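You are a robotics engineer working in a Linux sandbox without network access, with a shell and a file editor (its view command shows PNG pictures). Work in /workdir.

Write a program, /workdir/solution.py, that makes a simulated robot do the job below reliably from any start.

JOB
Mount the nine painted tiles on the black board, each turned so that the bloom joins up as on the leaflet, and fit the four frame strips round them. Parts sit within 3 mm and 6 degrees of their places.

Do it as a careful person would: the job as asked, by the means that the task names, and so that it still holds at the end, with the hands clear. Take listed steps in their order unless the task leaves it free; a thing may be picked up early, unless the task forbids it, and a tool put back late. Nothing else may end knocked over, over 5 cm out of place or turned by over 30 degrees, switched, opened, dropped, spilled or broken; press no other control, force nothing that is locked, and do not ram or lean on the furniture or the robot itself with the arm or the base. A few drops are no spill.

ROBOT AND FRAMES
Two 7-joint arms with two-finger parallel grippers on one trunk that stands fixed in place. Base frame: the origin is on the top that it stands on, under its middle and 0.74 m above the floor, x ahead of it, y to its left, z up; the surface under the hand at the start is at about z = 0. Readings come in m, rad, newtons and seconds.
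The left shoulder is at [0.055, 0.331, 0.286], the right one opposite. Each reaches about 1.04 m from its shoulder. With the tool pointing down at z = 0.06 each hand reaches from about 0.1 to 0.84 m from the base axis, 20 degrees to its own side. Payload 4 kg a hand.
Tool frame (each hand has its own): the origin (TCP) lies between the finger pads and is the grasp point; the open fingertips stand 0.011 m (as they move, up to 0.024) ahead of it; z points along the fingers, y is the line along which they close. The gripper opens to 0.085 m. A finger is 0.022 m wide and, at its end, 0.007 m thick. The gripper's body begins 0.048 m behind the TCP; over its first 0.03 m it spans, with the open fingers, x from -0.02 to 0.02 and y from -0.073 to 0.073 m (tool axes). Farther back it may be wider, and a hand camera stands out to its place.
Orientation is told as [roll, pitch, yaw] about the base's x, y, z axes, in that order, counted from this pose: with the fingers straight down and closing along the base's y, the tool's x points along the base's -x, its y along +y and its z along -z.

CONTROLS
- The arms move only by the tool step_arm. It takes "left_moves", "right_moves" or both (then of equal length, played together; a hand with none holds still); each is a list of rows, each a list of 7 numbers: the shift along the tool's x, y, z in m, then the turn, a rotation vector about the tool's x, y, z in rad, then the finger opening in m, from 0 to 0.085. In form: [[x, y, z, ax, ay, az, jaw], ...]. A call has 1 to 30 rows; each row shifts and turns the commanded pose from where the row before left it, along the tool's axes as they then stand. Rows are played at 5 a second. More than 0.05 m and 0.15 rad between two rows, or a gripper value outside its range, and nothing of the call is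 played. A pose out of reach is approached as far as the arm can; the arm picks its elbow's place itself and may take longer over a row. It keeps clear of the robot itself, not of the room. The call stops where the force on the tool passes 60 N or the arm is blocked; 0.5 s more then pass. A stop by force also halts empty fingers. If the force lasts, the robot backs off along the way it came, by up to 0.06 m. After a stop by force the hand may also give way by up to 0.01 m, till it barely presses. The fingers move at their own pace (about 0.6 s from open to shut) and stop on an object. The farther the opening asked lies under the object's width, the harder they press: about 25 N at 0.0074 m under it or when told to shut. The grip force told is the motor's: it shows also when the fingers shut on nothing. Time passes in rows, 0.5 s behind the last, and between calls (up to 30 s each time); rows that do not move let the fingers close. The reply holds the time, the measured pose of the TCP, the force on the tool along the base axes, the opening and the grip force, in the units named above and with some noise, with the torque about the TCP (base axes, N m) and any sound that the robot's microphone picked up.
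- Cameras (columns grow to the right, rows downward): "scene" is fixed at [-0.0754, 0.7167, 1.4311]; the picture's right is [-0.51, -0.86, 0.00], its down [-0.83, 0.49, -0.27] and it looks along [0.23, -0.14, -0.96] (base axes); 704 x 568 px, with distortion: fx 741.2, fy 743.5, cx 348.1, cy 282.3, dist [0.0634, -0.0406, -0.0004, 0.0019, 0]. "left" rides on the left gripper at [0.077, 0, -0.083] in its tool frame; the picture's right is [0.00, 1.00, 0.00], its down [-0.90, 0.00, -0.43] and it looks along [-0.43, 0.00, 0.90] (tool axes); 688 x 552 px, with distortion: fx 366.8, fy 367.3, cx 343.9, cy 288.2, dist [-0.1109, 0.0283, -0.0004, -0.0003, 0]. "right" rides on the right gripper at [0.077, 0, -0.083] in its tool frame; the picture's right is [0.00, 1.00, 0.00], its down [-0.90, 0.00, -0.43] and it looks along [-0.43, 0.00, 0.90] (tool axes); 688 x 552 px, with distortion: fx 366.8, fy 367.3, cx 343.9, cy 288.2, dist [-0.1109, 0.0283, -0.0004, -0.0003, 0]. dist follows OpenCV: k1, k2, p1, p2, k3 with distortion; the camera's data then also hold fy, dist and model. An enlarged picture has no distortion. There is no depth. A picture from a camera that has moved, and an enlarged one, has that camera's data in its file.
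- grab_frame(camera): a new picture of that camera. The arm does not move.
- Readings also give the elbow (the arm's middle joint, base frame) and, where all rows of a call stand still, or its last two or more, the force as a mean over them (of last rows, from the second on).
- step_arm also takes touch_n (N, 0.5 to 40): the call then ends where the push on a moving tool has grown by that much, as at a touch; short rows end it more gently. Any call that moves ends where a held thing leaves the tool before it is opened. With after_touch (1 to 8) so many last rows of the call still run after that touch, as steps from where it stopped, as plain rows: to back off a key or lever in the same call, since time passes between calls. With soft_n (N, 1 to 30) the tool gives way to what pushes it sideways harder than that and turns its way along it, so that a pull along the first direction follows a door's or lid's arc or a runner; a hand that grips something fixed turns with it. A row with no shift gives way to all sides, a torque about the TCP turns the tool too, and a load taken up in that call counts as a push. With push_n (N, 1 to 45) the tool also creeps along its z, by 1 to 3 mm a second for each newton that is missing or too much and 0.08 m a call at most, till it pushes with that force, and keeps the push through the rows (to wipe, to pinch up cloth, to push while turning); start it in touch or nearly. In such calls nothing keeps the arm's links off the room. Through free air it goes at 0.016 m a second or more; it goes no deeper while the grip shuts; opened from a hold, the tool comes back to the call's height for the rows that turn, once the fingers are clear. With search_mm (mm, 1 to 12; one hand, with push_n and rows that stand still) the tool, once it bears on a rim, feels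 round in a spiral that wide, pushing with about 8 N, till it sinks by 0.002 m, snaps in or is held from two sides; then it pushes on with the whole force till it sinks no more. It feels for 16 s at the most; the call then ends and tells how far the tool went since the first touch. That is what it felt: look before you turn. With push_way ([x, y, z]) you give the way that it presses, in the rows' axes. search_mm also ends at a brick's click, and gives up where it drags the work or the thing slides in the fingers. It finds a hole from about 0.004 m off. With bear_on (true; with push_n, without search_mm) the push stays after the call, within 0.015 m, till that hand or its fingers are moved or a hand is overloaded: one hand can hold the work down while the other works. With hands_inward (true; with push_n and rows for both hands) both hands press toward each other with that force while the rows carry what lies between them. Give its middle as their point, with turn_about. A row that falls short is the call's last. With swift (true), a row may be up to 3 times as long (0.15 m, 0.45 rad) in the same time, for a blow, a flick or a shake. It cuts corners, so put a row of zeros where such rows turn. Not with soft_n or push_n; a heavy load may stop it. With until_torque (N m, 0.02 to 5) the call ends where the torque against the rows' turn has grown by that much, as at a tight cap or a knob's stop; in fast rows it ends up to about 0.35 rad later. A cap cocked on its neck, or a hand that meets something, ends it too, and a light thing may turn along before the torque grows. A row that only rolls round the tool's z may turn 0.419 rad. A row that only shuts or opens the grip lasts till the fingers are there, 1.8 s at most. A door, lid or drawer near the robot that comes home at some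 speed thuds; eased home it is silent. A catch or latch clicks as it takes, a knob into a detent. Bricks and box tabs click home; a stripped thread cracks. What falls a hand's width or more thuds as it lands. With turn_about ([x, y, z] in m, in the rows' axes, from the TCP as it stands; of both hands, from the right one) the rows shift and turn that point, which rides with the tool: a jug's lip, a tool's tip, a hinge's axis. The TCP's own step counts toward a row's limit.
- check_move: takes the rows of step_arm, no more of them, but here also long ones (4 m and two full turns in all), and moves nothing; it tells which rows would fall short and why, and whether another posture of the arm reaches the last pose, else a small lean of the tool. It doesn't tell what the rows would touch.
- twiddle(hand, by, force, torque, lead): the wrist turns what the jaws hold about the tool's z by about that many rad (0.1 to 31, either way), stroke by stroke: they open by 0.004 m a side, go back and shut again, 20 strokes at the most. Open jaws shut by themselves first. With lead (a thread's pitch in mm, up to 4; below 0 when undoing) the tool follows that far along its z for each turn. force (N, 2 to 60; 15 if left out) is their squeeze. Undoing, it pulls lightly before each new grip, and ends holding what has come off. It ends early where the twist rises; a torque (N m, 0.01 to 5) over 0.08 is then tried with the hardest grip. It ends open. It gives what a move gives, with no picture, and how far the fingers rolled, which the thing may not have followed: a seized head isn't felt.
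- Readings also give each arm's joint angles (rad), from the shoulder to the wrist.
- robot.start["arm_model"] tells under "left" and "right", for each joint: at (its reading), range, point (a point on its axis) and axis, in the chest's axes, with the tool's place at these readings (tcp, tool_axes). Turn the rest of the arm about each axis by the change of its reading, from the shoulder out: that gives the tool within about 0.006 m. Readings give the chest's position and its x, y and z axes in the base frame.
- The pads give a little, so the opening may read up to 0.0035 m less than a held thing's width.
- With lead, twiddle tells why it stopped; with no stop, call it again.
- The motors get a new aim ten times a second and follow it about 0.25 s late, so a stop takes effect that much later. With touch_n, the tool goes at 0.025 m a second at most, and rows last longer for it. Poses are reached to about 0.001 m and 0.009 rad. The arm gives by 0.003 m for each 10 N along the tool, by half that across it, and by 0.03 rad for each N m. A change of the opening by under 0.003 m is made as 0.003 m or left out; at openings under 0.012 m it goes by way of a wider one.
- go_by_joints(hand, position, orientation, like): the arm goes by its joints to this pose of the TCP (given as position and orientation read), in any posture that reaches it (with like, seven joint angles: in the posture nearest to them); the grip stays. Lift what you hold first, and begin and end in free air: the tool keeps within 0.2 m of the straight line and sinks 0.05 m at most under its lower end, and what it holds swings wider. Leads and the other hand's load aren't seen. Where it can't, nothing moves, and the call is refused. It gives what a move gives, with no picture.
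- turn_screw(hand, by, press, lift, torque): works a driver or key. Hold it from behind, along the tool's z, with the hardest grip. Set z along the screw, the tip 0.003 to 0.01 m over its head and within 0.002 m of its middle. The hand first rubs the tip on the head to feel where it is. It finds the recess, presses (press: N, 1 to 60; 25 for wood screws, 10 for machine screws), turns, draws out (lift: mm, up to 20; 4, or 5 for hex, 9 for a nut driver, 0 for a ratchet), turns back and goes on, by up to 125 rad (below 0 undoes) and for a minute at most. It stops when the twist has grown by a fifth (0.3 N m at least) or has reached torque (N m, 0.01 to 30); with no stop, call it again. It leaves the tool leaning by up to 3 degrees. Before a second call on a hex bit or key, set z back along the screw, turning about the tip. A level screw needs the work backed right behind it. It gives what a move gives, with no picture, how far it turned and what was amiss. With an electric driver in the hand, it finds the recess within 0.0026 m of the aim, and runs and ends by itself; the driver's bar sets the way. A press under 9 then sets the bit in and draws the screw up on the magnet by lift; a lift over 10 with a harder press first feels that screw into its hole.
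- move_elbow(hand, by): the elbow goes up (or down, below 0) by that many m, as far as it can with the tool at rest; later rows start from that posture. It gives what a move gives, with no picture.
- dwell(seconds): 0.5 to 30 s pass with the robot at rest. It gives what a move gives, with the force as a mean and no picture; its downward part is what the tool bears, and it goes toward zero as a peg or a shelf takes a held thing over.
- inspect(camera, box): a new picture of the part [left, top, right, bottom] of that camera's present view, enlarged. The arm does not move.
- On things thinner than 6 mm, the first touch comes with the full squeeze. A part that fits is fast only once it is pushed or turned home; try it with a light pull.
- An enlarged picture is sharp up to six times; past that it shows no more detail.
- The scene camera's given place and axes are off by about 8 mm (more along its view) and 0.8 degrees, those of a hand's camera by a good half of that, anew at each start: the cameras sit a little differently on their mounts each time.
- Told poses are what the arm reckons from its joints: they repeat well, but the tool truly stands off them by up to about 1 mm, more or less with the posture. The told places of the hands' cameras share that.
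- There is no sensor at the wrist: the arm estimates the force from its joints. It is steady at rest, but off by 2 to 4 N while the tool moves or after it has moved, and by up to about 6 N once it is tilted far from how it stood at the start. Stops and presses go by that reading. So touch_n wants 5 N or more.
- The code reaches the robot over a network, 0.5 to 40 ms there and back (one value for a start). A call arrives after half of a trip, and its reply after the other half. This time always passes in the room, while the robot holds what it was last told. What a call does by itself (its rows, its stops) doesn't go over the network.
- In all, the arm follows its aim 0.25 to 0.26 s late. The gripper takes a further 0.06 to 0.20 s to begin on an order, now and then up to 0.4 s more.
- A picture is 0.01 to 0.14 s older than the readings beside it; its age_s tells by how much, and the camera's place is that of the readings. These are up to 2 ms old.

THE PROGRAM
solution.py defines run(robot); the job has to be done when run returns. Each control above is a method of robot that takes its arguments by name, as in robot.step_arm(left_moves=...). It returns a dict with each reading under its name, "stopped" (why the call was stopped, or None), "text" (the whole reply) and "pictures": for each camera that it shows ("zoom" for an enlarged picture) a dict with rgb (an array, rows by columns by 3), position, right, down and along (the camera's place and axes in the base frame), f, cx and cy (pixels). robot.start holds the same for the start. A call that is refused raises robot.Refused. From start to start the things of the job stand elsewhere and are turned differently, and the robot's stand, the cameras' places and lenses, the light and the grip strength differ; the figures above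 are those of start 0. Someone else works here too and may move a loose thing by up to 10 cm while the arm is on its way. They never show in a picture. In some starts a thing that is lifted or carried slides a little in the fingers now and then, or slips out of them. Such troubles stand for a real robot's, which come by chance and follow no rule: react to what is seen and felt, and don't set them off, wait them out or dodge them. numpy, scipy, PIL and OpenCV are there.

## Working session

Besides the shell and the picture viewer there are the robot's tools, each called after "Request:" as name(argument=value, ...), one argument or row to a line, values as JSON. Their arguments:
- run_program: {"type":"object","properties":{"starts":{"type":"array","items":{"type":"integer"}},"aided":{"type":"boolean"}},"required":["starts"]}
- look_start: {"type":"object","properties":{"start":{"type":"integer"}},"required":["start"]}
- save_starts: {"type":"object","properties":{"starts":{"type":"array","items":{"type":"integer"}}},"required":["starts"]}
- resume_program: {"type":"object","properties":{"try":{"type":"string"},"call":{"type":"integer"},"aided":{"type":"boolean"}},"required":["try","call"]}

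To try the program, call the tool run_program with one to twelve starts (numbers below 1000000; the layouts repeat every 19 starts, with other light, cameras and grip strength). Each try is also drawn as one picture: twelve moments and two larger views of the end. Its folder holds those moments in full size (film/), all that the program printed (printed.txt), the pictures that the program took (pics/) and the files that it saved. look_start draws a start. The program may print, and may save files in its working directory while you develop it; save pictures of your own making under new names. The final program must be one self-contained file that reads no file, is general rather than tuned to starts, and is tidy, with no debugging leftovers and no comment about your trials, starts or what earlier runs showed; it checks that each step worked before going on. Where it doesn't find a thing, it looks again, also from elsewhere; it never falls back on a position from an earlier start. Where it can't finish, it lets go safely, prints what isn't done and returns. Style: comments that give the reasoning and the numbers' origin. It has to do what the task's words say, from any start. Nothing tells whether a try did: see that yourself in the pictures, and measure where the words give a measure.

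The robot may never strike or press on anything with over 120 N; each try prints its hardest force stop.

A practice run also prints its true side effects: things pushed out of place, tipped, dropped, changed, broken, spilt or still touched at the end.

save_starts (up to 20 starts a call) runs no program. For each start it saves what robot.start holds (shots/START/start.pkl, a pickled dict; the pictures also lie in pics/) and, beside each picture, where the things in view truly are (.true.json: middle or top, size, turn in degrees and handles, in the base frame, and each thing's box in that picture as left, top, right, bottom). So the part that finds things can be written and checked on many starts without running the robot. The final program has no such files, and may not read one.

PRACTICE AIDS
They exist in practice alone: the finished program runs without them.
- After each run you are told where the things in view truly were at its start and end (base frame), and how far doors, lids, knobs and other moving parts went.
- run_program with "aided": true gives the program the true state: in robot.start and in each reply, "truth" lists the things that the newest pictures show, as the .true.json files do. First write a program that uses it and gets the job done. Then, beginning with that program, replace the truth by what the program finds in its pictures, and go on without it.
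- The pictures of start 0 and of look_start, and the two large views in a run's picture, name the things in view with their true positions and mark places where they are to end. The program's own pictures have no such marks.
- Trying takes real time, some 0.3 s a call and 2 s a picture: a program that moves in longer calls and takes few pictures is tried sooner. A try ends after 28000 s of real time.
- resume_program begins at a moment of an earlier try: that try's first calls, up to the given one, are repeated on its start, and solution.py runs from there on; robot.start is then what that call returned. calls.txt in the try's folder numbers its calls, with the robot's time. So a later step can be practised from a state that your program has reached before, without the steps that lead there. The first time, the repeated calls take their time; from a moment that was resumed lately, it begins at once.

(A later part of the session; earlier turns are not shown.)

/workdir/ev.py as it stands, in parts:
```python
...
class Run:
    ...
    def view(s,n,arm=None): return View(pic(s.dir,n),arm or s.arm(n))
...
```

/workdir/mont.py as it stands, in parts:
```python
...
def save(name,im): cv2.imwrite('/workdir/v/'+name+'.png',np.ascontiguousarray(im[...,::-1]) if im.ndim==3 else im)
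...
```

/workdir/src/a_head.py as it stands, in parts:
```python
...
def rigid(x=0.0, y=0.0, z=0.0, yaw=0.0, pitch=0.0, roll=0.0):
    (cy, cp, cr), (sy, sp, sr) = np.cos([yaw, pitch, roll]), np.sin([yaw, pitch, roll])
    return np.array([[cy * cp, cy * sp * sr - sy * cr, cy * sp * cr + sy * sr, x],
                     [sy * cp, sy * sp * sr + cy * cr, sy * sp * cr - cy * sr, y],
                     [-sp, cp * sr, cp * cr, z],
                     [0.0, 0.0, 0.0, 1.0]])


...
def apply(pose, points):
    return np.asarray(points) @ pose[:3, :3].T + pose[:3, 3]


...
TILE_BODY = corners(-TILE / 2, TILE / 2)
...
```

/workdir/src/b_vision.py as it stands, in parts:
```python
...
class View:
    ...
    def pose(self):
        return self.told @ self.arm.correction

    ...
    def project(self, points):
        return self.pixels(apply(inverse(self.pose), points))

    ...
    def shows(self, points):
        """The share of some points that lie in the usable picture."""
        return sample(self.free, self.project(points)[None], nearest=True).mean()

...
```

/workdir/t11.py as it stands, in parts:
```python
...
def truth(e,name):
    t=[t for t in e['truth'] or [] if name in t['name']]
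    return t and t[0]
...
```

```bash
cd /workdir && cat src/e_plan.py && cat src/z_dev.py
```

```text
# ---------------------------------------------------------------- planning a move

LOOK = 0.07  # the last look before a grasp is taken from this much higher
CARRY = 0.047  # a carried part's underside: clear of the dowels, and a short fall if it slips
RELEASE = 0.006  # the jaws open by this much to let go
ON_EDGE = np.radians(56)  # a toppled strip is past its balance from 51 degrees of roll; the hand meets the table at 63


@dataclass
class Move:
    part: Part
    arm: Arm
    grasp: np.ndarray  # the tool's pose in the part's frame
    opening: float
    place: int  # on the board, or None for a spot on the table
    goal: np.ndarray
    hover: np.ndarray  # from the goal to where the part is held for a last look
    approach: list = None
    lift: list = None  # poses of the part
    origin: np.ndarray = None  # once the jaws have closed: where the part could be put back


def grasps(part):
    """(cost, grasp) by rising cost. Best is a deep grasp at the middle with the tool upright."""
    found = []
    for turn, pitch, along, depth in itertools.product(
            range(4) if part.is_tile else (0, 2), (0, 0.25, -0.25, 0.5, 0.7, 0.9),
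            (0, 0.012, -0.012) if part.is_tile else (0, 0.02, -0.02, 0.04, -0.04, 0.07, -0.07),
            (0.005,) if part.toppled else (0.011, 0.005)):
        # Under a tilt, a pad's corner reaches deeper than its middle.
        tips = rigid(along, 0, part.size[2] / 2 - depth * (1 - 0.5 * abs(np.sin(pitch))), 0, pitch)
        grasp = rigid(yaw=turn * QUARTER) @ tips @ DOWN @ rigid(z=-fingertip(part.width))
        found.append((5 * abs(pitch) + 0.5 * (pitch < 0) + 6 * abs(along) / part.size[0] + 2 * (depth < 0.01), grasp))
    return sorted(found, key=lambda entry: entry[0])


def centred(grasp):
    """A grasp as it is once the closing pads have squared the part up and pushed it to their middle."""
    along_pads = np.round(grasp[:3, 1])
    tool = np.eye(4)
    tool[:3, :3] = Rotation.from_rotvec(np.cross(grasp[:3, 1], along_pads)).as_matrix() @ grasp[:3, :3]
    tool[:3, 3] = grasp[:3, 3] * (1 - abs(along_pads))
    return tool


def early_release(obstacles, part, tool):
    """How far above its seat a part has to be let go for the fingers to clear its neighbours."""
    heights = np.arange(0.001, part.guide, 0.001)
    return next((z for z in heights if obstacles.room(raised(tool, z), part.width + RELEASE) >= 0.001), part.guide)


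def hovers(part):
    """Where to hold a part over its place. A strip leaves its dowels in view, best over the bare table."""
    up = CARRY - BOARD_TOP
    return [rigid(z=up)] if part.is_tile else [rigid(0, out, up + 0.01) for out in (0.045, 0.03, -0.03)]


def find_way(arm, obstacles, start, end, opening, level, held=None):
    """A path from six numbers to a pose that stays in reach and clear of everything, or None.

    Where one of its ends is close to something or to a limit, the path may come as close.
    """
    ease = min(0, *(arm.ease(tool) - 0.02 for tool in (tool_pose(start), end)))
    margin = min(0.010, *(obstacles.room(tool, opening, held) - 0.001 for tool in (tool_pose(start), end)))
    near = apart(tool_pose(start), end)[0] < 0.03 and abs(arm.six(end, start)[3] - start[3]) < 0.3
    for z in sorted({level, level + 0.03, max(level, 0.2), max(level, HIGH)}):
        for path in arm.ways(start, arm.six(end, start if near else None), z):
            tools = [tool_pose(six) for six in subdivided(path, 0.02, 0.15)]
            if min(map(arm.ease, tools)) >= ease and all(obstacles.room(tool, opening, held) >= margin for tool in tools):
                return path[1:]
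    return None


def lift_off(obstacles, part, grasp):
    """A part's way up to carrying height: straight, or first sideways from under something."""
    held, up = (part.size, inverse(grasp)), max(CARRY + part.size[2] / 2 - part.pose[2, 3], 0.02)
    margin = min(0.003, obstacles.room(raised(part.pose, 0.006) @ grasp, part.width, held)) - 0.001
    for shift in [0] + [r * 1j ** (k / 2) for r in (0.02, 0.04, 0.07, 0.1) for k in range(8)]:
        path = np.array([(0, 0, 0.006), (shift.real, shift.imag, 0.006), (shift.real, shift.imag, up)])
        tools = [rigid(*step) @ part.pose @ grasp for step in subdivided(path, 0.008, 1)]
        if all(obstacles.room(tool, part.width, held) >= margin for tool in tools):
            return [rigid(*step) @ part.pose for step in path]
    return None


def carry_way(arm, obstacles, part, grasp, start, end):
    """The path that carries a part to a pose no lower than carrying height, or None."""
    level = (end @ grasp)[2, 3] + CARRY + part.size[2] / 2 - end[2, 3]
    return find_way(arm, obstacles, start, end @ grasp, part.width, level, (part.size, inverse(grasp)))


def places_for(world, obstacles, part, arm, grasp):
    """(cost, place, goal, hover) for each place on the board that a grasp allows.

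    When it is let go, the part has to be about halfway down its guide; it slides down the rest.
    """
    for k in world.free_places(part):
        goal = world.board @ part.places[k]
        if arm.reaches(goal @ grasp) and (early := early_release(obstacles, part, goal @ grasp)) < 0.55 * part.guide:
            for hover in hovers(part):
                tool = goal @ hover @ grasp
                if arm.reaches(tool) and obstacles.room(tool, part.width, (part.size, inverse(grasp))) > 0.006:
                    yield 100 * early + 0.5 * np.linalg.norm(goal[:3, 3] - part.pose[:3, 3]), k, goal, hover
                    break


def nudged(tool, goal):
    """Where the tool goes for a strip on its edge to sink onto its foot: 2 cm the way that it leans, and a little up."""
    return rigid(*0.025 * goal[:2, 2], 0.008) @ tool


def free_spots(world, obstacles, part, arms, roll):
    """(cost, goal) for the free spots on the table where a second grasp will be easy, by rising cost."""
    places = [world.board @ part.places[k] for k in world.free_places(part)]
    mounters = [arm for arm in arms if any(np.hypot(*(place[:2, 3] - arm.base)) < 0.7 for place in places)]
    here, rolled = numbers(part.pose), rigid(roll=roll)
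    apron, found = part.size / 2 + ((0.02, 0.02, 0.05) if part.is_tile else (0, 0.012, 0.05)), []
    for (x, y), turn in itertools.product(world.table, (0,) if part.is_tile else np.linspace(-1.5, 1.5, 9)):
        distance = np.hypot(x - here[0], y - here[1])
        if (roll or distance > 0.04) and any(0.3 < np.hypot(*(arm.base - (x, y))) < 0.6 for arm in mounters):
            spot = rigid(x, y, -apply(rolled, part.body)[:, 2].min(), here[3] + turn)
            if obstacles.gap(spot, [(-apron, apron)]) > 0.012:
                found.append((3 * distance + 0.15 * abs(turn), spot @ rolled))
    return sorted(found, key=lambda entry: entry[0])


def spots_for(spots, obstacles, part, arm, grasp):
    """(cost, None, goal, hover) for each of some free spots that a grasp allows."""
    for cost, goal in spots:
        tool = raised(goal @ grasp, 0.01 * (goal[2, 2] < 0.9))  # the hand's boxes are 1 cm too large under a roll
        tools = [tool, nudged(tool, goal), raised(nudged(tool, goal), LOOK)]
        if all(map(arm.reaches, tools)) and all(obstacles.room(tool, part.width + RELEASE) > 0.003 for tool in tools):
            yield cost, None, goal, rigid(*CARRY * goal[2, :3])


def moves(world, obstacles, part, arms, goals):
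    """The moves whose two ends are in reach and clear, by rising cost; the first arm is preferred."""
    waiting = []
    for cost, grasp in grasps(part) + [(np.inf, None)]:
        waiting.sort(key=lambda entry: entry[0])
        while waiting and waiting[0][0] <= cost:
            yield waiting.pop(0)[1]
        if grasp is None:
            return
        tool = part.pose @ grasp
        able = [arm for arm in arms if arm.reaches(tool) and arm.reaches(raised(tool, LOOK))]
        if not able:
            continue
        room, opening = max((min(side, *(obstacles.room(raised(tool, z), part.width + 2 * side) for z in (0, 0.02, 0.045, LOOK))),
                             part.width + 2 * side) for side in (0.009, 0.006, 0.004))
        for arm in able if room >= 0.0025 else []:
            for extra, place, goal, hover in goals(arm, grasp):
                # Near the ends of the last joint's range the elbow has to swing out.
                strain = sum(abs(six[3] - arm.bearing(six) - np.pi) > 2.8 for six in map(arm.six, (tool, goal @ grasp)))
                tried = sum(move.arm is arm and apart(move.grasp, grasp)[1] < 0.12 for move in part.mishaps)
                waiting.append((cost + extra + 300 * max(0.006 - room, 0) + 0.4 * strain + (arm is not arms[0]) + tried ** 2,
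                                Move(part, arm, grasp, opening, place, goal, hover)))


def plan(world, part, arms, onto_board, turn_to):
    """The cheapest move of a part that the robot can follow all the way, or None.

    turn_to(arm) gets the other arm out of the way, which has to come before asking the robot.
    """
    obstacles, all_things = world.obstacles(part), world.obstacles()
    spots = None
    if part.toppled or not onto_board:
        # A toppled strip is rolled back once it has been seen lying flat: only then is it sure which side is up.
        spots = free_spots(world, obstacles, part, arms, -part.toppled * ON_EDGE * (onto_board and part.lies_low))

    def goals(arm, grasp):
        if spots is None:
            return places_for(world, obstacles, part, arm, grasp)
        return itertools.islice(spots_for(spots, obstacles, part, arm, grasp), 2)

    for move in itertools.islice(moves(world, obstacles, part, arms, goals), 25):
        arm, grasp = move.arm, move.grasp
        move.lift = lift_off(obstacles, part, grasp)
        move.approach = move.lift and find_way(arm, all_things, arm.at, raised(part.pose @ grasp, LOOK), move.opening, 0.12)
        if move.approach:
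            path = [arm.six(pose @ grasp, move.approach[-1]) for pose in [part.pose] + move.lift]
            carry = carry_way(arm, obstacles, part, grasp, path[-1], move.goal @ move.hover)
            if carry:
                turn_to(arm)
                if arm.can_follow(move.approach + path + carry + [arm.six(move.goal @ grasp, carry[-1])]):
                    return move
    return None


# ---- dev logging
import pickle, time, traceback
LOG, EV, T0 = open("dev.txt", "w"), [], time.time()
def log(*a):
    print(f"[{S['n']} p{S.get('p')} {time.time()-T0:.0f}s]", *a, file=LOG, flush=True)
S = dict(n=0, truth={}, job=None)
def f6(p):
    if p is None: return None
    v = numbers(p); return "(%.1f %.1f %.1f | %.1f %.1f %.1f)" % (*v[:3] * 1e3, *np.degrees(v[3:]))
COL = "green yellow orange teal white red blue purple pink".split()
def pn(part): 
    k = S['job'].world.parts.index(part); return COL[k] if k < 9 else f"strip{k-8}"
def tr(name, pose):
    c = [t for t in S.get('last') or [] if name.rstrip('1234') in t['name']]
    if not c or pose is None: return ''
    t = min(c, key=lambda t: np.linalg.norm(np.array(t['centre']) - pose[:3, 3]))
    return "true(%d %d %d | %d t%d)" % (*np.round(np.array(t['centre']) * 1e3), t['yaw'], t['tilt'])
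class Spy:
    def __init__(s, r): s.r = r; s.start = r.start; s.Refused = r.Refused
    def __getattr__(s, k):
        def call(**kw):
            t = time.time()
            try: out = getattr(s.r, k)(**kw)
            except s.r.Refused as e: log('REFUSED', k, e); raise
            finally: S['t_' + k] = S.get('t_' + k, 0) + time.time() - t
            S['n'] += 1; S['stopped'] = out.get('stopped')
            if out.get('pictures'): S['p'] = S.get('p', 0) + 1; S['last'] = out.get('truth')
            if k == 'check_move' and 'fall short' in out['text']: log('  check:', out['text'][:130].replace('\n', ' '))
            if out.get('stopped') and 'as much as' not in out['stopped']: log('  stopped:', out['stopped'][:75], [out.get(h + '_contact_force') for h in ('left', 'right') if h + '_moves' in kw])
            if k != 'check_move' and any(w in out['text'] for w in ('thud', 'sound', 'click')): log('  sound:', [l for l in out['text'].split('\n') if any(w in l for w in ('thud', 'sound', 'click'))])
            return out
        return call
def wrap(owner, name, after):
    f = owner[name] if isinstance(owner, dict) else getattr(owner, name)
    def g(*a, **k):
        try: r = f(*a, **k)
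        except Trouble as e:
            if not hasattr(e, 'told'): e.told = 1; log('TROUBLE in', name, e, *([(np.round(a[0].joints, 2), e6(a[0], tool_pose(a[1][-1])))] if name == 'follow' else []))
            raise
        after(r, *a, **k); return r
    owner.__setitem__(name, g) if isinstance(owner, dict) else setattr(owner, name, g)
def snap(tag, **k):
    w = S['job'].world
    EV.append(dict(tag=tag, n=S['n'], p=S['p'], board=w.board, disc=w.disc, panel=w.panel, poses=[(p.pose, p.place) for p in w.parts], toppled=[p.toppled for p in w.parts], truth=S.get('last'), **k))
def _look(view, arm):
    view.n = S['n']; snap('look', arm=arm.name, opening=arm.opening, correction=arm.correction, calibrated=arm.calibrated, at=arm.at, joints=arm.joints)
wrap(Arm, 'look', _look)
def e6(arm, tool):
    v = arm.at - arm.six(tool, arm.at); return "%.1f %.1f %.1f|%d %d %d" % (*v[:3] * 1e3, *np.round(v[3:] * 1e3))
wrap(Arm, 'lower_to', lambda r, arm, tool: log('  lower', S.pop('settle', ''), '>', e6(arm, tool), 'touch' if r else ''))
wrap(Arm, 'settle', lambda r, arm, tool: S.__setitem__('settle', e6(arm, tool)))
wrap(Arm, 'feel', lambda r, arm: log('  FEEL', S.get('stopped')))
wrap(Job, 'survey', lambda r, j: log('survey', len(r), 'board', f6(j.world.board), 'panel', f6(j.world.panel), 'disc', f6(j.world.disc)))
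wrap(Job, 'calibrate', lambda r, j, arm, _: log('calib', arm.name, arm.calibrated, f6(arm.correction), 'board', f6(j.world.board), tr('board', j.world.board), S.get('fit')))
wrap(Job, 'read_leaflet', lambda r, j: (log('leaflet', f6(j.world.panel), S.get('fit')), snap('bloom', paintings=j.world.bloom.paintings)))
wrap(globals(), 'fit_outlines', lambda r, *a, **k: S.__setitem__('fit', f"{r[2].tolist()}/{r[1].tolist()}"))
wrap(globals(), 'fit_painting', lambda r, *a, **k: S.__setitem__('fit', f"m{r[1]:.2f}"))
wrap(World, 'find_parts', lambda r, w, views, wanted: [log('found', pn(p), p.toppled, f6(p.pose), tr(pn(p), p.pose)) for p in wanted])
wrap(World, 'track', lambda r, w, view, p: log('  track', pn(p), r, f6(p.pose), tr(pn(p), p.pose), S.get('fit')))
wrap(World, 'measure_board', lambda r, w, *a, **k: log('  board', r, f6(w.board), tr('board', w.board), S.get('fit')))
wrap(World, 'check_seat', lambda r, w, p: log('  SEAT', pn(p), r, [f6(inverse(w.board @ q) @ p.pose) for q in p.places if apart(w.board @ q, p.pose)[0] < .03]))
wrap(Job, 'in_hand', lambda r, j, m: log('  inhand', f6(m.part.pose), tr(pn(m.part), m.part.pose), 'g', f6(m.grasp @ DOWN), S.get('fit')))
wrap(globals(), 'plan', lambda m, w, part, arms, onto, _: log('PLAN', pn(part), onto, m and f'{m.arm.name} {f6(m.grasp @ DOWN)} {m.opening:.3f} {m.place} {f6(m.goal)} lift {np.round((m.lift[1] - part.pose)[:2, 3], 3)}'))
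wrap(Arm, 'unwind', lambda r, arm, b: log('UNWIND', arm.name, r, np.round(arm.joints, 2)))
wrap(World, 'find_disc', lambda r, w, v: log('disc', f6(w.disc), tr('clock', w.disc)))
wrap(Job, 'carry_out', lambda r, *a: None)
wrap(Arm, 'follow', lambda r, *a: None)
OPT = {}
RNG = np.random.default_rng(int(time.time()))
_carry, _loose = Job.carry, World.loose
World.loose = lambda w: [p for p in _loose(w) if not (OPT.get('skip') and p.is_tile and w.parts.index(p) >= OPT.get('tiles', 0))]
def _c(job, move):
    part, arm, w = move.part, move.arm, job.world
    kind = 'tile' if part.is_tile else 'strip'
    if OPT.get(kind, 0) > 0 and move.place is not None and not S.pop('dropped', False):
        ob = w.obstacles(part)
        for _ in range(60):
            mode = RNG.choice(OPT.get('modes', ['free', 'part', 'board']))
            at = {'free': lambda: w.table[RNG.integers(len(w.table))], 'board': lambda: w.board[:2, 3] + RNG.uniform(-.14, .14, 2),
                  'part': lambda: RNG.choice([o for o in w.others(part)]).pose[:2, 3] + RNG.uniform(-.03, .03, 2)}[mode]()
            roll = RNG.choice(OPT.get('rolls', [0])) * (kind == 'strip')
            end = rigid(*at, CARRY + part.size[2] / 2 + .004, numbers(part.pose)[3] + RNG.uniform(-1, 1), 0, roll)
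            if np.linalg.norm(at - part.pose[:2, 3]) > .35 or not arm.reaches(end @ move.grasp) or ob.room(end @ move.grasp, part.width, (part.size, inverse(move.grasp))) < .008: continue
            if w.disc is not None and np.linalg.norm(at - w.disc[:2, 3]) < .2: continue
            path = carry_way(arm, ob, part, move.grasp, arm.at, end)
            if path and arm.can_follow(path):
                arm.follow(path); jaw = arm.jaw; arm.set_jaw(part.width + .012); arm.set_jaw(jaw)
                OPT[kind] -= 1; S['dropped'] = RNG.random() < OPT.get('rest', .6); log('INDUCED DROP', pn(part), mode, f6(end))
                raise Trouble('induced drop')
    return _carry(job, move)
Job.carry = _c
_init, _run = Job.__init__, run
def _i(s, robot): _init(s, robot); S['job'] = s
Job.__init__ = _i
def run(robot):
    try: _run(Spy(robot))
    except Exception: log(traceback.format_exc()); print(traceback.format_exc()[-600:])
    log('END', {k: round(v) for k, v in S.items() if k.startswith('t_')})
    pickle.dump(EV, open('ev.pkl', 'wb'))
```

```bash
cd /workdir && cat src/f_job.py && cat t23.py && cat ev.py
```

```text
# ---------------------------------------------------------------- the job

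def attempt(action, *arguments):
    """Whether an action ran to its end; if not, prints why."""
    try:
        action(*arguments)
    except Trouble as trouble:
        print("Trouble:", trouble)
        return False
    return True


class Job:
    def __init__(self, robot):
        self.robot = robot
        self.arms = [Arm(robot, "right"), Arm(robot, "left")]
        self.world = World(self.arms)
        self.busy = None  # the arm that is out over the table
        self.move = None  # the move that is under way, or that was broken off
        self.over = False
        self.turns = [0.35, -0.25, 0.15]  # by how much the bearings differ in further sweeps

    def go(self, arm, tool):
        """Takes an empty hand to a pose if there is a way; above the leaflet's top while that is not found."""
        obstacles, level = self.world.obstacles(), HIGH if self.world.panel is None else 0.12
        if not arm.reaches(tool) or obstacles.room(tool, OPEN) < 0.01:
            return False
        path = find_way(arm, obstacles, arm.at, tool, OPEN, level)
        if not path or not arm.can_follow(path):
            return False
        arm.jaw = OPEN
        return attempt(arm.follow, path, 0.04)

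    def park(self, arm):
        """Takes a hand aside; by the joints if its wrist has flipped or it finds no other way."""
        if not arm.flipped and self.go(arm, arm.outpost(0.95, 0.44)):
            return True
        if not self.go(arm, arm.outpost(arm.side * arm.bearing(arm.at), 0.44, yaw=arm.at[3])):
            arm.rise(max(HIGH - arm.at[2], 0))
        return any(map(arm.unwind, (0.95, 1.3, 0.6, 0.2))) or self.go(arm, arm.outpost(0.95, 0.44))

    def turn_to(self, arm):
        """Only one arm at a time is out over the table."""
        if self.busy not in (None, arm) and not self.park(self.busy):
            raise Trouble(f"the {self.busy.name} arm found no way aside")
        self.busy = arm

    def sweep(self, turn):
        """Pictures of the whole table from high up; `turn` varies the bearings."""
        views = []
        for arm, bearings in zip(self.arms, ((0.7, -0.1, -0.8), (1.5, 0.7, -0.1, -0.9))):
            self.turn_to(arm)
            for bearing in bearings:
                for radius, pitch in ((0.37, 0.35), (0.5, 0)):
                    if self.go(arm, arm.outpost(bearing + turn, radius, pitch)):
                        views.append(arm.look())
        return views

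    def survey(self):
        """Finds the leaflet, the board and the clock face; returns the pictures."""
        world, views = self.world, []
        for arm in self.arms:
            self.park(arm)
        for turn in (0, *self.turns):
            views += self.sweep(turn)
            panels = [(view, panel) for view in views if (panel := find_panel(view)) is not None]
            if panels:
                world.panel = min(panels, key=lambda entry: apart(entry[0].pose, entry[1])[0])[1]
                if world.find_board(views):
                    world.find_disc(views)
                    return views
        raise Trouble("the leaflet or the board was not found")

    def calibrate(self, arm, sweep):
        """Finds the camera's true place on the hand from pictures of the board taken all round.

        The sweep's pictures are taken from other places, which tells a turn of the camera from one of the board.
        """
        world = self.world
        face = apply(world.board, lattice(SLAB.min(0), SLAB.max(0), 0.04))
        views = [view for view in sweep if view.arm is arm and view.shows(face) > 0.5]
        self.turn_to(arm)
        middle = apply(world.board, (0, 0, BOARD_TOP))
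        bearing = np.arctan2(*(middle[:2] - arm.base)[::-1])
        for turn in np.linspace(0.4, 2 * np.pi - 0.4, 6):
            if any(self.go(arm, arm.viewpoint(middle, 0.3, bearing + arm.side * turn, pitch))
                   for pitch in (0.3, 0, 0.55, -0.25)):
                views.append(arm.look())
        if len(views) < 3:
            return
        board = world.board

        def locate(view, x):
            return inverse(view.told @ rigid(*x[:6])) @ board @ rigid(*x[6:])

        spread = [0.005] * 3 + [0.01] * 3 + [0.01, 0.01, 0.001, 0.03, 0, 0]
        x, seen, fits = fit_outlines(views, BOARD_OUTLINES, locate, spread, (0.012, *WIDE))
        if fits.sum() > 0.6 * seen.sum():
            arm.correction, arm.calibrated = rigid(*x[:6]), True
            world.set_board(board @ rigid(*x[6:]))

    def read_leaflet(self):
        """Cuts the nine paintings out of an enlarged picture of the view FROM ABOVE."""
        world = self.world
        for turn, pitch, arm in itertools.product((0, 0.5, -0.5, 0.9, -0.9), (-0.35, -0.1), self.arms[::-1]):
            tool = arm.viewpoint(world.panel[:3, 3], 0.3, numbers(world.panel)[3] + QUARTER + turn, pitch)
            if not (arm.calibrated and arm.reaches(tool)):
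                continue
            self.turn_to(arm)
            panel = find_panel(view := arm.look()) if self.go(arm, tool) else None
            if panel is None:
                continue
            pixels = view.project(apply(panel, 1.2 * PANEL_CORNERS)) - view.centre + (arm.lens["cx"], arm.lens["cy"])
            box = [int(value) for value in (*pixels.min(0), *pixels.max(0))]
            zoom = View(self.robot.inspect(camera=arm.name, box=box)["pictures"]["zoom"], arm)
            panel, seen, fits = fit_pose(zoom, [("no blue", [PANEL_CORNERS])], panel, (0.005,) * 3 + (0.05,) * 3, NARROW)
            if fits[0] > 0.8 * seen[0]:
                world.panel = panel
                world.learn(Bloom(zoom, panel))
                return
        raise Trouble("the leaflet could not be read")

    def ready_arms(self):
        return sorted((arm for arm in self.arms if arm.calibrated), key=lambda arm: arm is not self.busy)

    def look_at(self, point, distance):
        """Pictures of a point from one side after another, each taken when it is asked for."""
        for arm in self.ready_arms():
            for yaw in arm.at[3] + np.array([0, 1.5, -1.5, 3.0]):
                tools = [arm.viewpoint(point, distance, yaw, pitch) for pitch in (0.2, 0.5, -0.1, 0.75)]
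                if any(map(arm.reaches, tools)):
                    self.turn_to(arm)
                    if any(self.go(arm, tool) for tool in tools):
                        yield arm.look()

    def hunt(self, part):
        """Looks for a part round where it was last known."""
        near = np.r_[part.pose[:2, 3], 0.01]
        part.pose = part.place = None
        for view in self.look_at(near, 0.3):
            self.world.find_parts([view], [part])
            if part.pose is not None:
                return

    def check_board(self):
        """Makes sure of the board's pose, and of each part that counts as mounted."""
        world = self.world
        unsure = [part for part in world.parts if part.place is not None]
        for view in self.look_at(apply(world.board, (0, 0, BOARD_TOP)), 0.32):
            if not (world.measure_board(view) or world.find_board([view]) and world.measure_board(view, WIDE)):
                continue
            unsure = [part for part in unsure if not (world.track(view, part) and world.check_seat(part))]
            if not unsure:
                return
        for part in unsure:
            self.hunt(part)

    def pick(self, move):
        """Takes a part up; False if the look before the grasp calls for another plan."""
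        world, arm, part = self.world, move.arm, move.part
        arm.jaw = move.opening
        arm.follow(move.approach, 0.04)
        view, expected = arm.look(), part.pose
        if not world.track(view, part):
            self.hunt(part)
            return False
        for other in world.others(part):
            if other.place is None and apart(other.pose, part.pose)[0] < 0.12:
                world.track(view, other)
        tool, (distance, angle) = part.pose @ move.grasp, apart(part.pose, expected)
        if distance > 0.008 or angle > 0.1 or world.obstacles(part).room(tool, move.opening) < 0.002:
            return False
        if part.is_tile:
            part.study(view)
        arm.settle(raised(tool, 0.022))
        if arm.lower_to(tool):
            raise Trouble(f"a finger touched something beside {part.name}")
        move.grasp = centred(inverse(part.pose) @ arm.tool)
        arm.set_jaw(part.width - 0.012)  # far enough under the width for the full squeeze
        if not arm.holds(part.width):
            arm.set_jaw(move.opening)
            raise Trouble(f"the jaws did not close on {part.name}")
        move.origin, shift = rigid(*(move.lift[1] - move.lift[0])[:3, 3]) @ part.pose, arm.aim[:3] - expected[:3, 3]
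        arm.follow([np.r_[pose[:3, 3] + shift, arm.aim[3:]] for pose in move.lift], 0.01)
        return True

    def in_hand(self, move):
        """Takes a picture and measures how the part sits in the fingers now; returns the picture."""
        part, view = move.part, move.arm.look()
        if not move.arm.holds(part.width):
            raise Trouble(f"{part.name} has left the fingers")
        if not part.toppled:  # which shows neither holes nor ends from here
            move.grasp = part.grasp_in(view, move.grasp)
        part.held_by(view.tool, move.grasp)
        return view

    def carry(self, move):
        """Takes the held part to its goal's hover pose, and looks at it there."""
        arm, obstacles = move.arm, self.world.obstacles(move.part)
        path = carry_way(arm, obstacles, move.part, move.grasp, arm.at, move.goal @ move.hover)
        if not path:
            raise Trouble(f"there is no clear way for {move.part.name}")
        arm.follow(path)
        return self.in_hand(move)

    def has_entered(self, move, early):
        """Whether the held part is far enough down its peg or both its dowels to be let go."""
        part = move.part
        self.in_hand(move)
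        return apply(part.pose, part.sockets)[:, 2].max() < BOARD_TOP + max(early + 0.002, 0.55 * part.guide)

    def seat(self, move):
        """Lowers a part onto its peg or dowels, as far as the fingers may go."""
        world, arm, part = self.world, move.arm, move.part
        for _ in range(3):
            if not world.measure_board(self.carry(move)):
                raise Trouble("the board is not where it was")
            move.goal = world.board @ part.places[move.place]
            seated = move.goal @ move.grasp
            early = early_release(world.obstacles(part), part, seated)
            if early > 0.75 * part.guide:
                raise Trouble(f"the fingers have no room to mount {part.name}")
            arm.follow([arm.six(raised(seated, CARRY - BOARD_TOP), arm.at)], 0.012)
            arm.settle(raised(seated, part.guide + 0.003))
            release = raised(seated, early)
            touched = arm.lower_to(release)
            if self.has_entered(move, early):
                return
            if touched:
                arm.feel()
                arm.rise(max(release[2, 3] - arm.at[2], 0))
                if self.has_entered(move, early):
                    return
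            arm.rise(part.guide)
        raise Trouble(f"{part.name} would not go down into its place")

    def set_down(self, move):
        """Lowers a part onto a free spot, till it surely touches."""
        self.carry(move)
        tool = move.goal @ move.grasp
        move.arm.settle(raised(tool, 0.025))
        move.arm.lower_to(raised(tool, -0.003))

    def tip_over(self, move):
        """Lets a strip that stands on its edge lean on the lower finger, and draws that finger from under it."""
        arm = move.arm
        arm.set_jaw(move.part.width + 0.003)
        arm.follow([arm.six(nudged(arm.tool, move.goal), arm.at)], 0.004)

    def let_go(self, arm):
        arm.set_jaw(min(arm.opening + RELEASE, OPEN))
        arm.rise(LOOK)

    def carry_out(self, move):
        """Moves a part, and looks at where it has come to lie."""
        world, arm, part = self.world, move.arm, move.part
        self.move = move
        if self.pick(move):
            self.in_hand(move)
            if move.place is None:
                self.set_down(move)
            else:
                self.seat(move)
            if move.goal[2, 2] < 0.9:
                self.tip_over(move)
            self.let_go(arm)
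            arm.set_jaw(OPEN)
            view, part.pose = arm.look(), move.goal
            if move.place is not None:
                world.measure_board(view)
            if not part.toppled and world.track(view, part):
                world.check_seat(part)
            else:
                self.hunt(part)
        self.move = None

    def empty_hand(self):
        """After a move was broken off: puts back what the hand still holds, and lifts the hand clear."""
        move, arm, part = self.move, self.move.arm, self.move.part
        placed = False
        if move.origin is not None and arm.holds(part.width):
            move.goal, move.hover = move.origin, rigid(z=CARRY)
            lowest = apply(arm.tool @ inverse(move.grasp), part.body)[:, 2].min()
            placed = attempt(arm.rise, max(0, CARRY - lowest)) and attempt(self.set_down, move)
        if arm.grips and not placed and arm.at[2] > TILE[2] + 0.004:
            arm.lower_to(raised(arm.tool, TILE[2] / 2 - arm.at[2]))
        if move.origin is not None:
            part.held_by(arm.tool, move.grasp)
            move.origin = None
        if arm.grips:
            self.let_go(arm)
        arm.rise(max(0, 0.12 - arm.at[2]))

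    def recover(self):
        """Empties the hand, and looks at what has become of the part and the board."""
        move = self.move
        self.empty_hand()
        move.part.mishaps, self.move = (*move.part.mishaps, move), None
        if move.part.pose is not None:
            self.hunt(move.part)
        self.check_board()

    def next_move(self):
        """Tiles go before strips, as on the leaflet; a detour over the table is the last choice."""
        for arm in self.arms:
            if arm.flipped:
                self.turn_to(arm)
                self.park(arm)
        loose = self.world.loose()
        loose = [part for part in loose if part.is_tile == loose[0].is_tile and part.pose is not None]
        loose.sort(key=lambda part: len(part.mishaps) + part.put_off + 3 * part.lies_low)  # what lies on top goes first
        for onto_board, part in itertools.product((True, False), loose):
            if move := plan(self.world, part, self.ready_arms(), onto_board, self.turn_to):
                return move
            part.put_off += 1
        return None

    def prepare(self):
        world = self.world
        views = self.survey()
        for arm in self.arms[::-1]:
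            self.calibrate(arm, views)
        self.read_leaflet()
        world.find_disc(views)
        world.find_parts(views, world.parts)
        world.map_table()

    def step(self):
        """Does the next thing, or notes that there is nothing more to do."""
        world = self.world
        if self.move:
            self.recover()
        elif not world.loose():
            self.check_board()
            self.over = not world.loose()
        elif move := self.next_move():
            self.carry_out(move)
        elif self.turns:
            world.find_parts(self.sweep(self.turns.pop(0)), world.loose())
        else:
            self.over = True

    def finish(self):
        if self.move:
            self.empty_hand()
        for arm in self.arms:
            self.park(arm)


def run(robot):
    job = Job(robot)
    if any(attempt(job.prepare) for _ in range(2)):
        for _ in range(50):  # the 13 parts take 14 steps if all goes well
            if not job.over:
                attempt(job.step)
    attempt(job.finish)
    if not job.world.parts:
        print("Not done: nothing is mounted, as the kit was not found.")
    for part in job.world.loose():
        print("Not done:", part.name, "is not mounted.")
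from t9 import *
from t11 import truth
for key,ps,n in (('026_start236',range(66,102),'yellow'),('026_start238',range(64,101),'teal')):
    r=Run(key)
    for p in ps:
        v=r.view(p); t=truth(r.looks[p],n+' bloom')
        if not t or v.shows(apply(rigid(*t['centre']),TILE_BODY))<1: continue
        t0=time.time(); G=list(underside_guesses(v)); out=[]
        near=[g for g in G if np.linalg.norm(g[:3,3]-t['centre'])<.04]
        for g in G:
            pose,seen,fits=fit_pose(v,[("warm",[square(TILE[0],-.01)]),("dark",[square(SOCKET,-.01)])],g,(0.02,0.02,0.02,.2,.2,.2),NARROW)
            sh=fits/np.maximum(seen,12)
            if sh.min()>.5: out.append((round(sh.prod(),2),np.round((pose[:3,3]-t['centre'])*1e3).tolist(),round(np.degrees(np.arccos(pose[2,2])))))
        out.sort(reverse=True)
        print(p,round(np.linalg.norm(v.pose[:3,3]-t['centre']),2),len(G),len(near),len(out),out[:1],out[-1:],round(time.time()-t0,1))
import pickle,glob,time,json,sys,os
for f in ('a_head','b_vision','c_arm','d_world','e_plan','f_job'): exec(compile(open(f'/workdir/src/{f}.py').read(),f,'exec'))
from mont import montage,save
def f6(p):
    if p is None: return None
    v = numbers(p); return "(%.1f %.1f %.1f | %.1f %.1f %.1f)" % (*v[:3] * 1e3, *np.degrees(v[3:]))
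def pic(run,n):
    f=[f for f in sorted(glob.glob(f'{run}/pics/*.png'),key=lambda f:int(os.path.basename(f).split('_')[0])) if '/000_' not in f][n-1]
    d=json.load(open(f[:-4]+'.json')); d['rgb']=cv2.imread(f)[...,::-1].copy(); return d
class FA: pass
class Run:
    def __init__(s,key):
        s.dir=glob.glob(f'/workdir/runs/{key}*')[0]; s.ev=pickle.load(open(s.dir+'/ev.pkl','rb'))
        s.looks={e.get('p',k+1):e for k,e in enumerate(s.ev) if e['tag']=='look'}
        s.paintings=next((e['paintings'] for e in s.ev if e['tag']=='bloom'),None)
    def arm(s,n,final=True):
        e=s.looks[n]; a=FA(); l=[x for x in s.looks.values() if x['arm']==e['arm']][-1] if final else e
        a.correction,a.calibrated,a.opening,a.name=l['correction'],l['calibrated'],e['opening'],e['arm']
        a.lens=json.load(open(glob.glob(f"{s.dir}/pics/000_{e['arm']}.json")[0])); return a
    def view(s,n,arm=None): return View(pic(s.dir,n),arm or s.arm(n))
def draw(view,solids,im=None,col=(255,0,255),k=1):
    if im is None: im=cv2.resize(view.rgb,None,fx=k,fy=k,interpolation=cv2.INTER_CUBIC)
    for so in solids:
        p=(view.project(so)+.5)*k-.5; h=cv2.convexHull(np.float32(p)); cv2.polylines(im,[np.int32(h*16)],True,col,1,cv2.LINE_AA,4)
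    return im
```

```bash
cd /workdir && cat t9.py t11.py | head -40; cat > t24.py <<'E'
from t9 import *
from t11 import truth
ims=[]
for key,ps,n in (('026_start236',range(66,102),'yellow'),('026_start238',range(64,101),'teal')):
    r=Run(key); c=0
    for p in ps:
        v=r.view(p); t=truth(r.looks[p],n+' bloom')
        if not t or v.shows(apply(rigid(*t['centre']),TILE_BODY))<1: continue
        x,y=v.project(np.array([t['centre']]))[0].astype(int); h=int(.055*v.f/np.linalg.norm(v.pose[:3,3]-t['centre']))
        im=v.rgb[max(y-h,0):y+h,max(x-h,0):x+h]
        ims.append(cv2.resize(im,(240,240),interpolation=cv2.INTER_CUBIC)); c+=1
        if c==8: break
while len(ims)%4: ims.append(ims[0]*0)
save('m',np.vstack([np.hstack(ims[i:i+4]) for i in range(0,len(ims),4)]))
E
python3 t24.py
```

```text
from ev import *
import re
def world_at(r,p):
    class A: base=(0,0)
    class B: paintings=r.paintings
    w=World([A]); w.learn(B); e=r.looks[p]; w.board,w.disc,w.panel=e['board'],e['disc'],e['panel']
    for part,(pose,place) in zip(w.parts,e['poses']): part.pose,part.place=pose,place
    for part,k in zip(w.parts,e.get("toppled",[])): part.toppled=k
    return w
if __name__=="__main__":
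  for key in sys.argv[1:]:
    r=Run(key); held=None; print(key)
    for line in open(r.dir+'/dev.txt'):
        m=re.match(r'\[\d+ p(\d+) \d+s\]\s+(inhand|board \w+) \(([^)]*)\) true\(([^)]*)\)(.*)',line)
        if not m: continue
        p=int(m[1]); est=np.array([float(x) for x in m[3].replace('|','').split()])
        if m[2]=='inhand': held=(p,rigid(*est[:3]/1e3,*np.radians(est[3:]))); continue
        w=world_at(r,p); v=r.view(p); tag='empty'
        if held and held[0]==p:
            part=min(w.loose(),key=lambda q:9 if q.pose is None else apart(q.pose,r.looks[p-1]['poses'][w.parts.index(q)][0])[0]*-1+ (5 if q.is_tile!=(r.looks[p]['opening']>0.03) else 0)+ abs(q.pose[2,3]-0.06)); part.pose=held[1]; tag='tile' if part.is_tile else 'strip'
        if tag!='strip' and 'all' not in os.environ and w.parts[8].place is None: continue
        pose,seen,fits=fit_pose(v,w.board_outlines(),w.board,(0.003,0.003,0,0.02,0,0),NARROW,w.covers())
        print(p,r.looks[p]['arm'][0],tag,'old',est[[0,1,3]],'new',np.round(numbers(pose)[[0,1,3]]*(1e3,1e3,57.296),1),'true',m[4],m[5].strip(),fits.tolist())
from ev import *
COL = "green yellow orange teal white red blue purple pink".split()
def bloom_of(r):
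    b=Bloom.__new__(Bloom); b.paintings=r.paintings
    x, y = plane_grid(PAINTED / 2, b.SPACING); b.disc = np.hypot(x, y) < PAINTED / 2
    turned = np.exp(-1j * b.YAWS)[:, None] * (x + 1j * y)[b.disc]
    pixels = (np.stack([turned.real, turned.imag], -1) / PAINTED * SAMPLES + (SAMPLES - 1) / 2).clip(0, SAMPLES - 1)
    b.discs = np.array([unit(sample(blur(p, 1.5), pixels).reshape(len(b.YAWS), -1)) for p in b.paintings]); return b
def truth(e,name):
    t=[t for t in e['truth'] or [] if name in t['name']]
    return t and t[0]
if __name__=='__main__':
  out=[]
  for key in sys.argv[1:]:
    r=Run(key); b=bloom_of(r)
    for p in range(1,15):
        v=r.view(p); e=r.looks[p]
```

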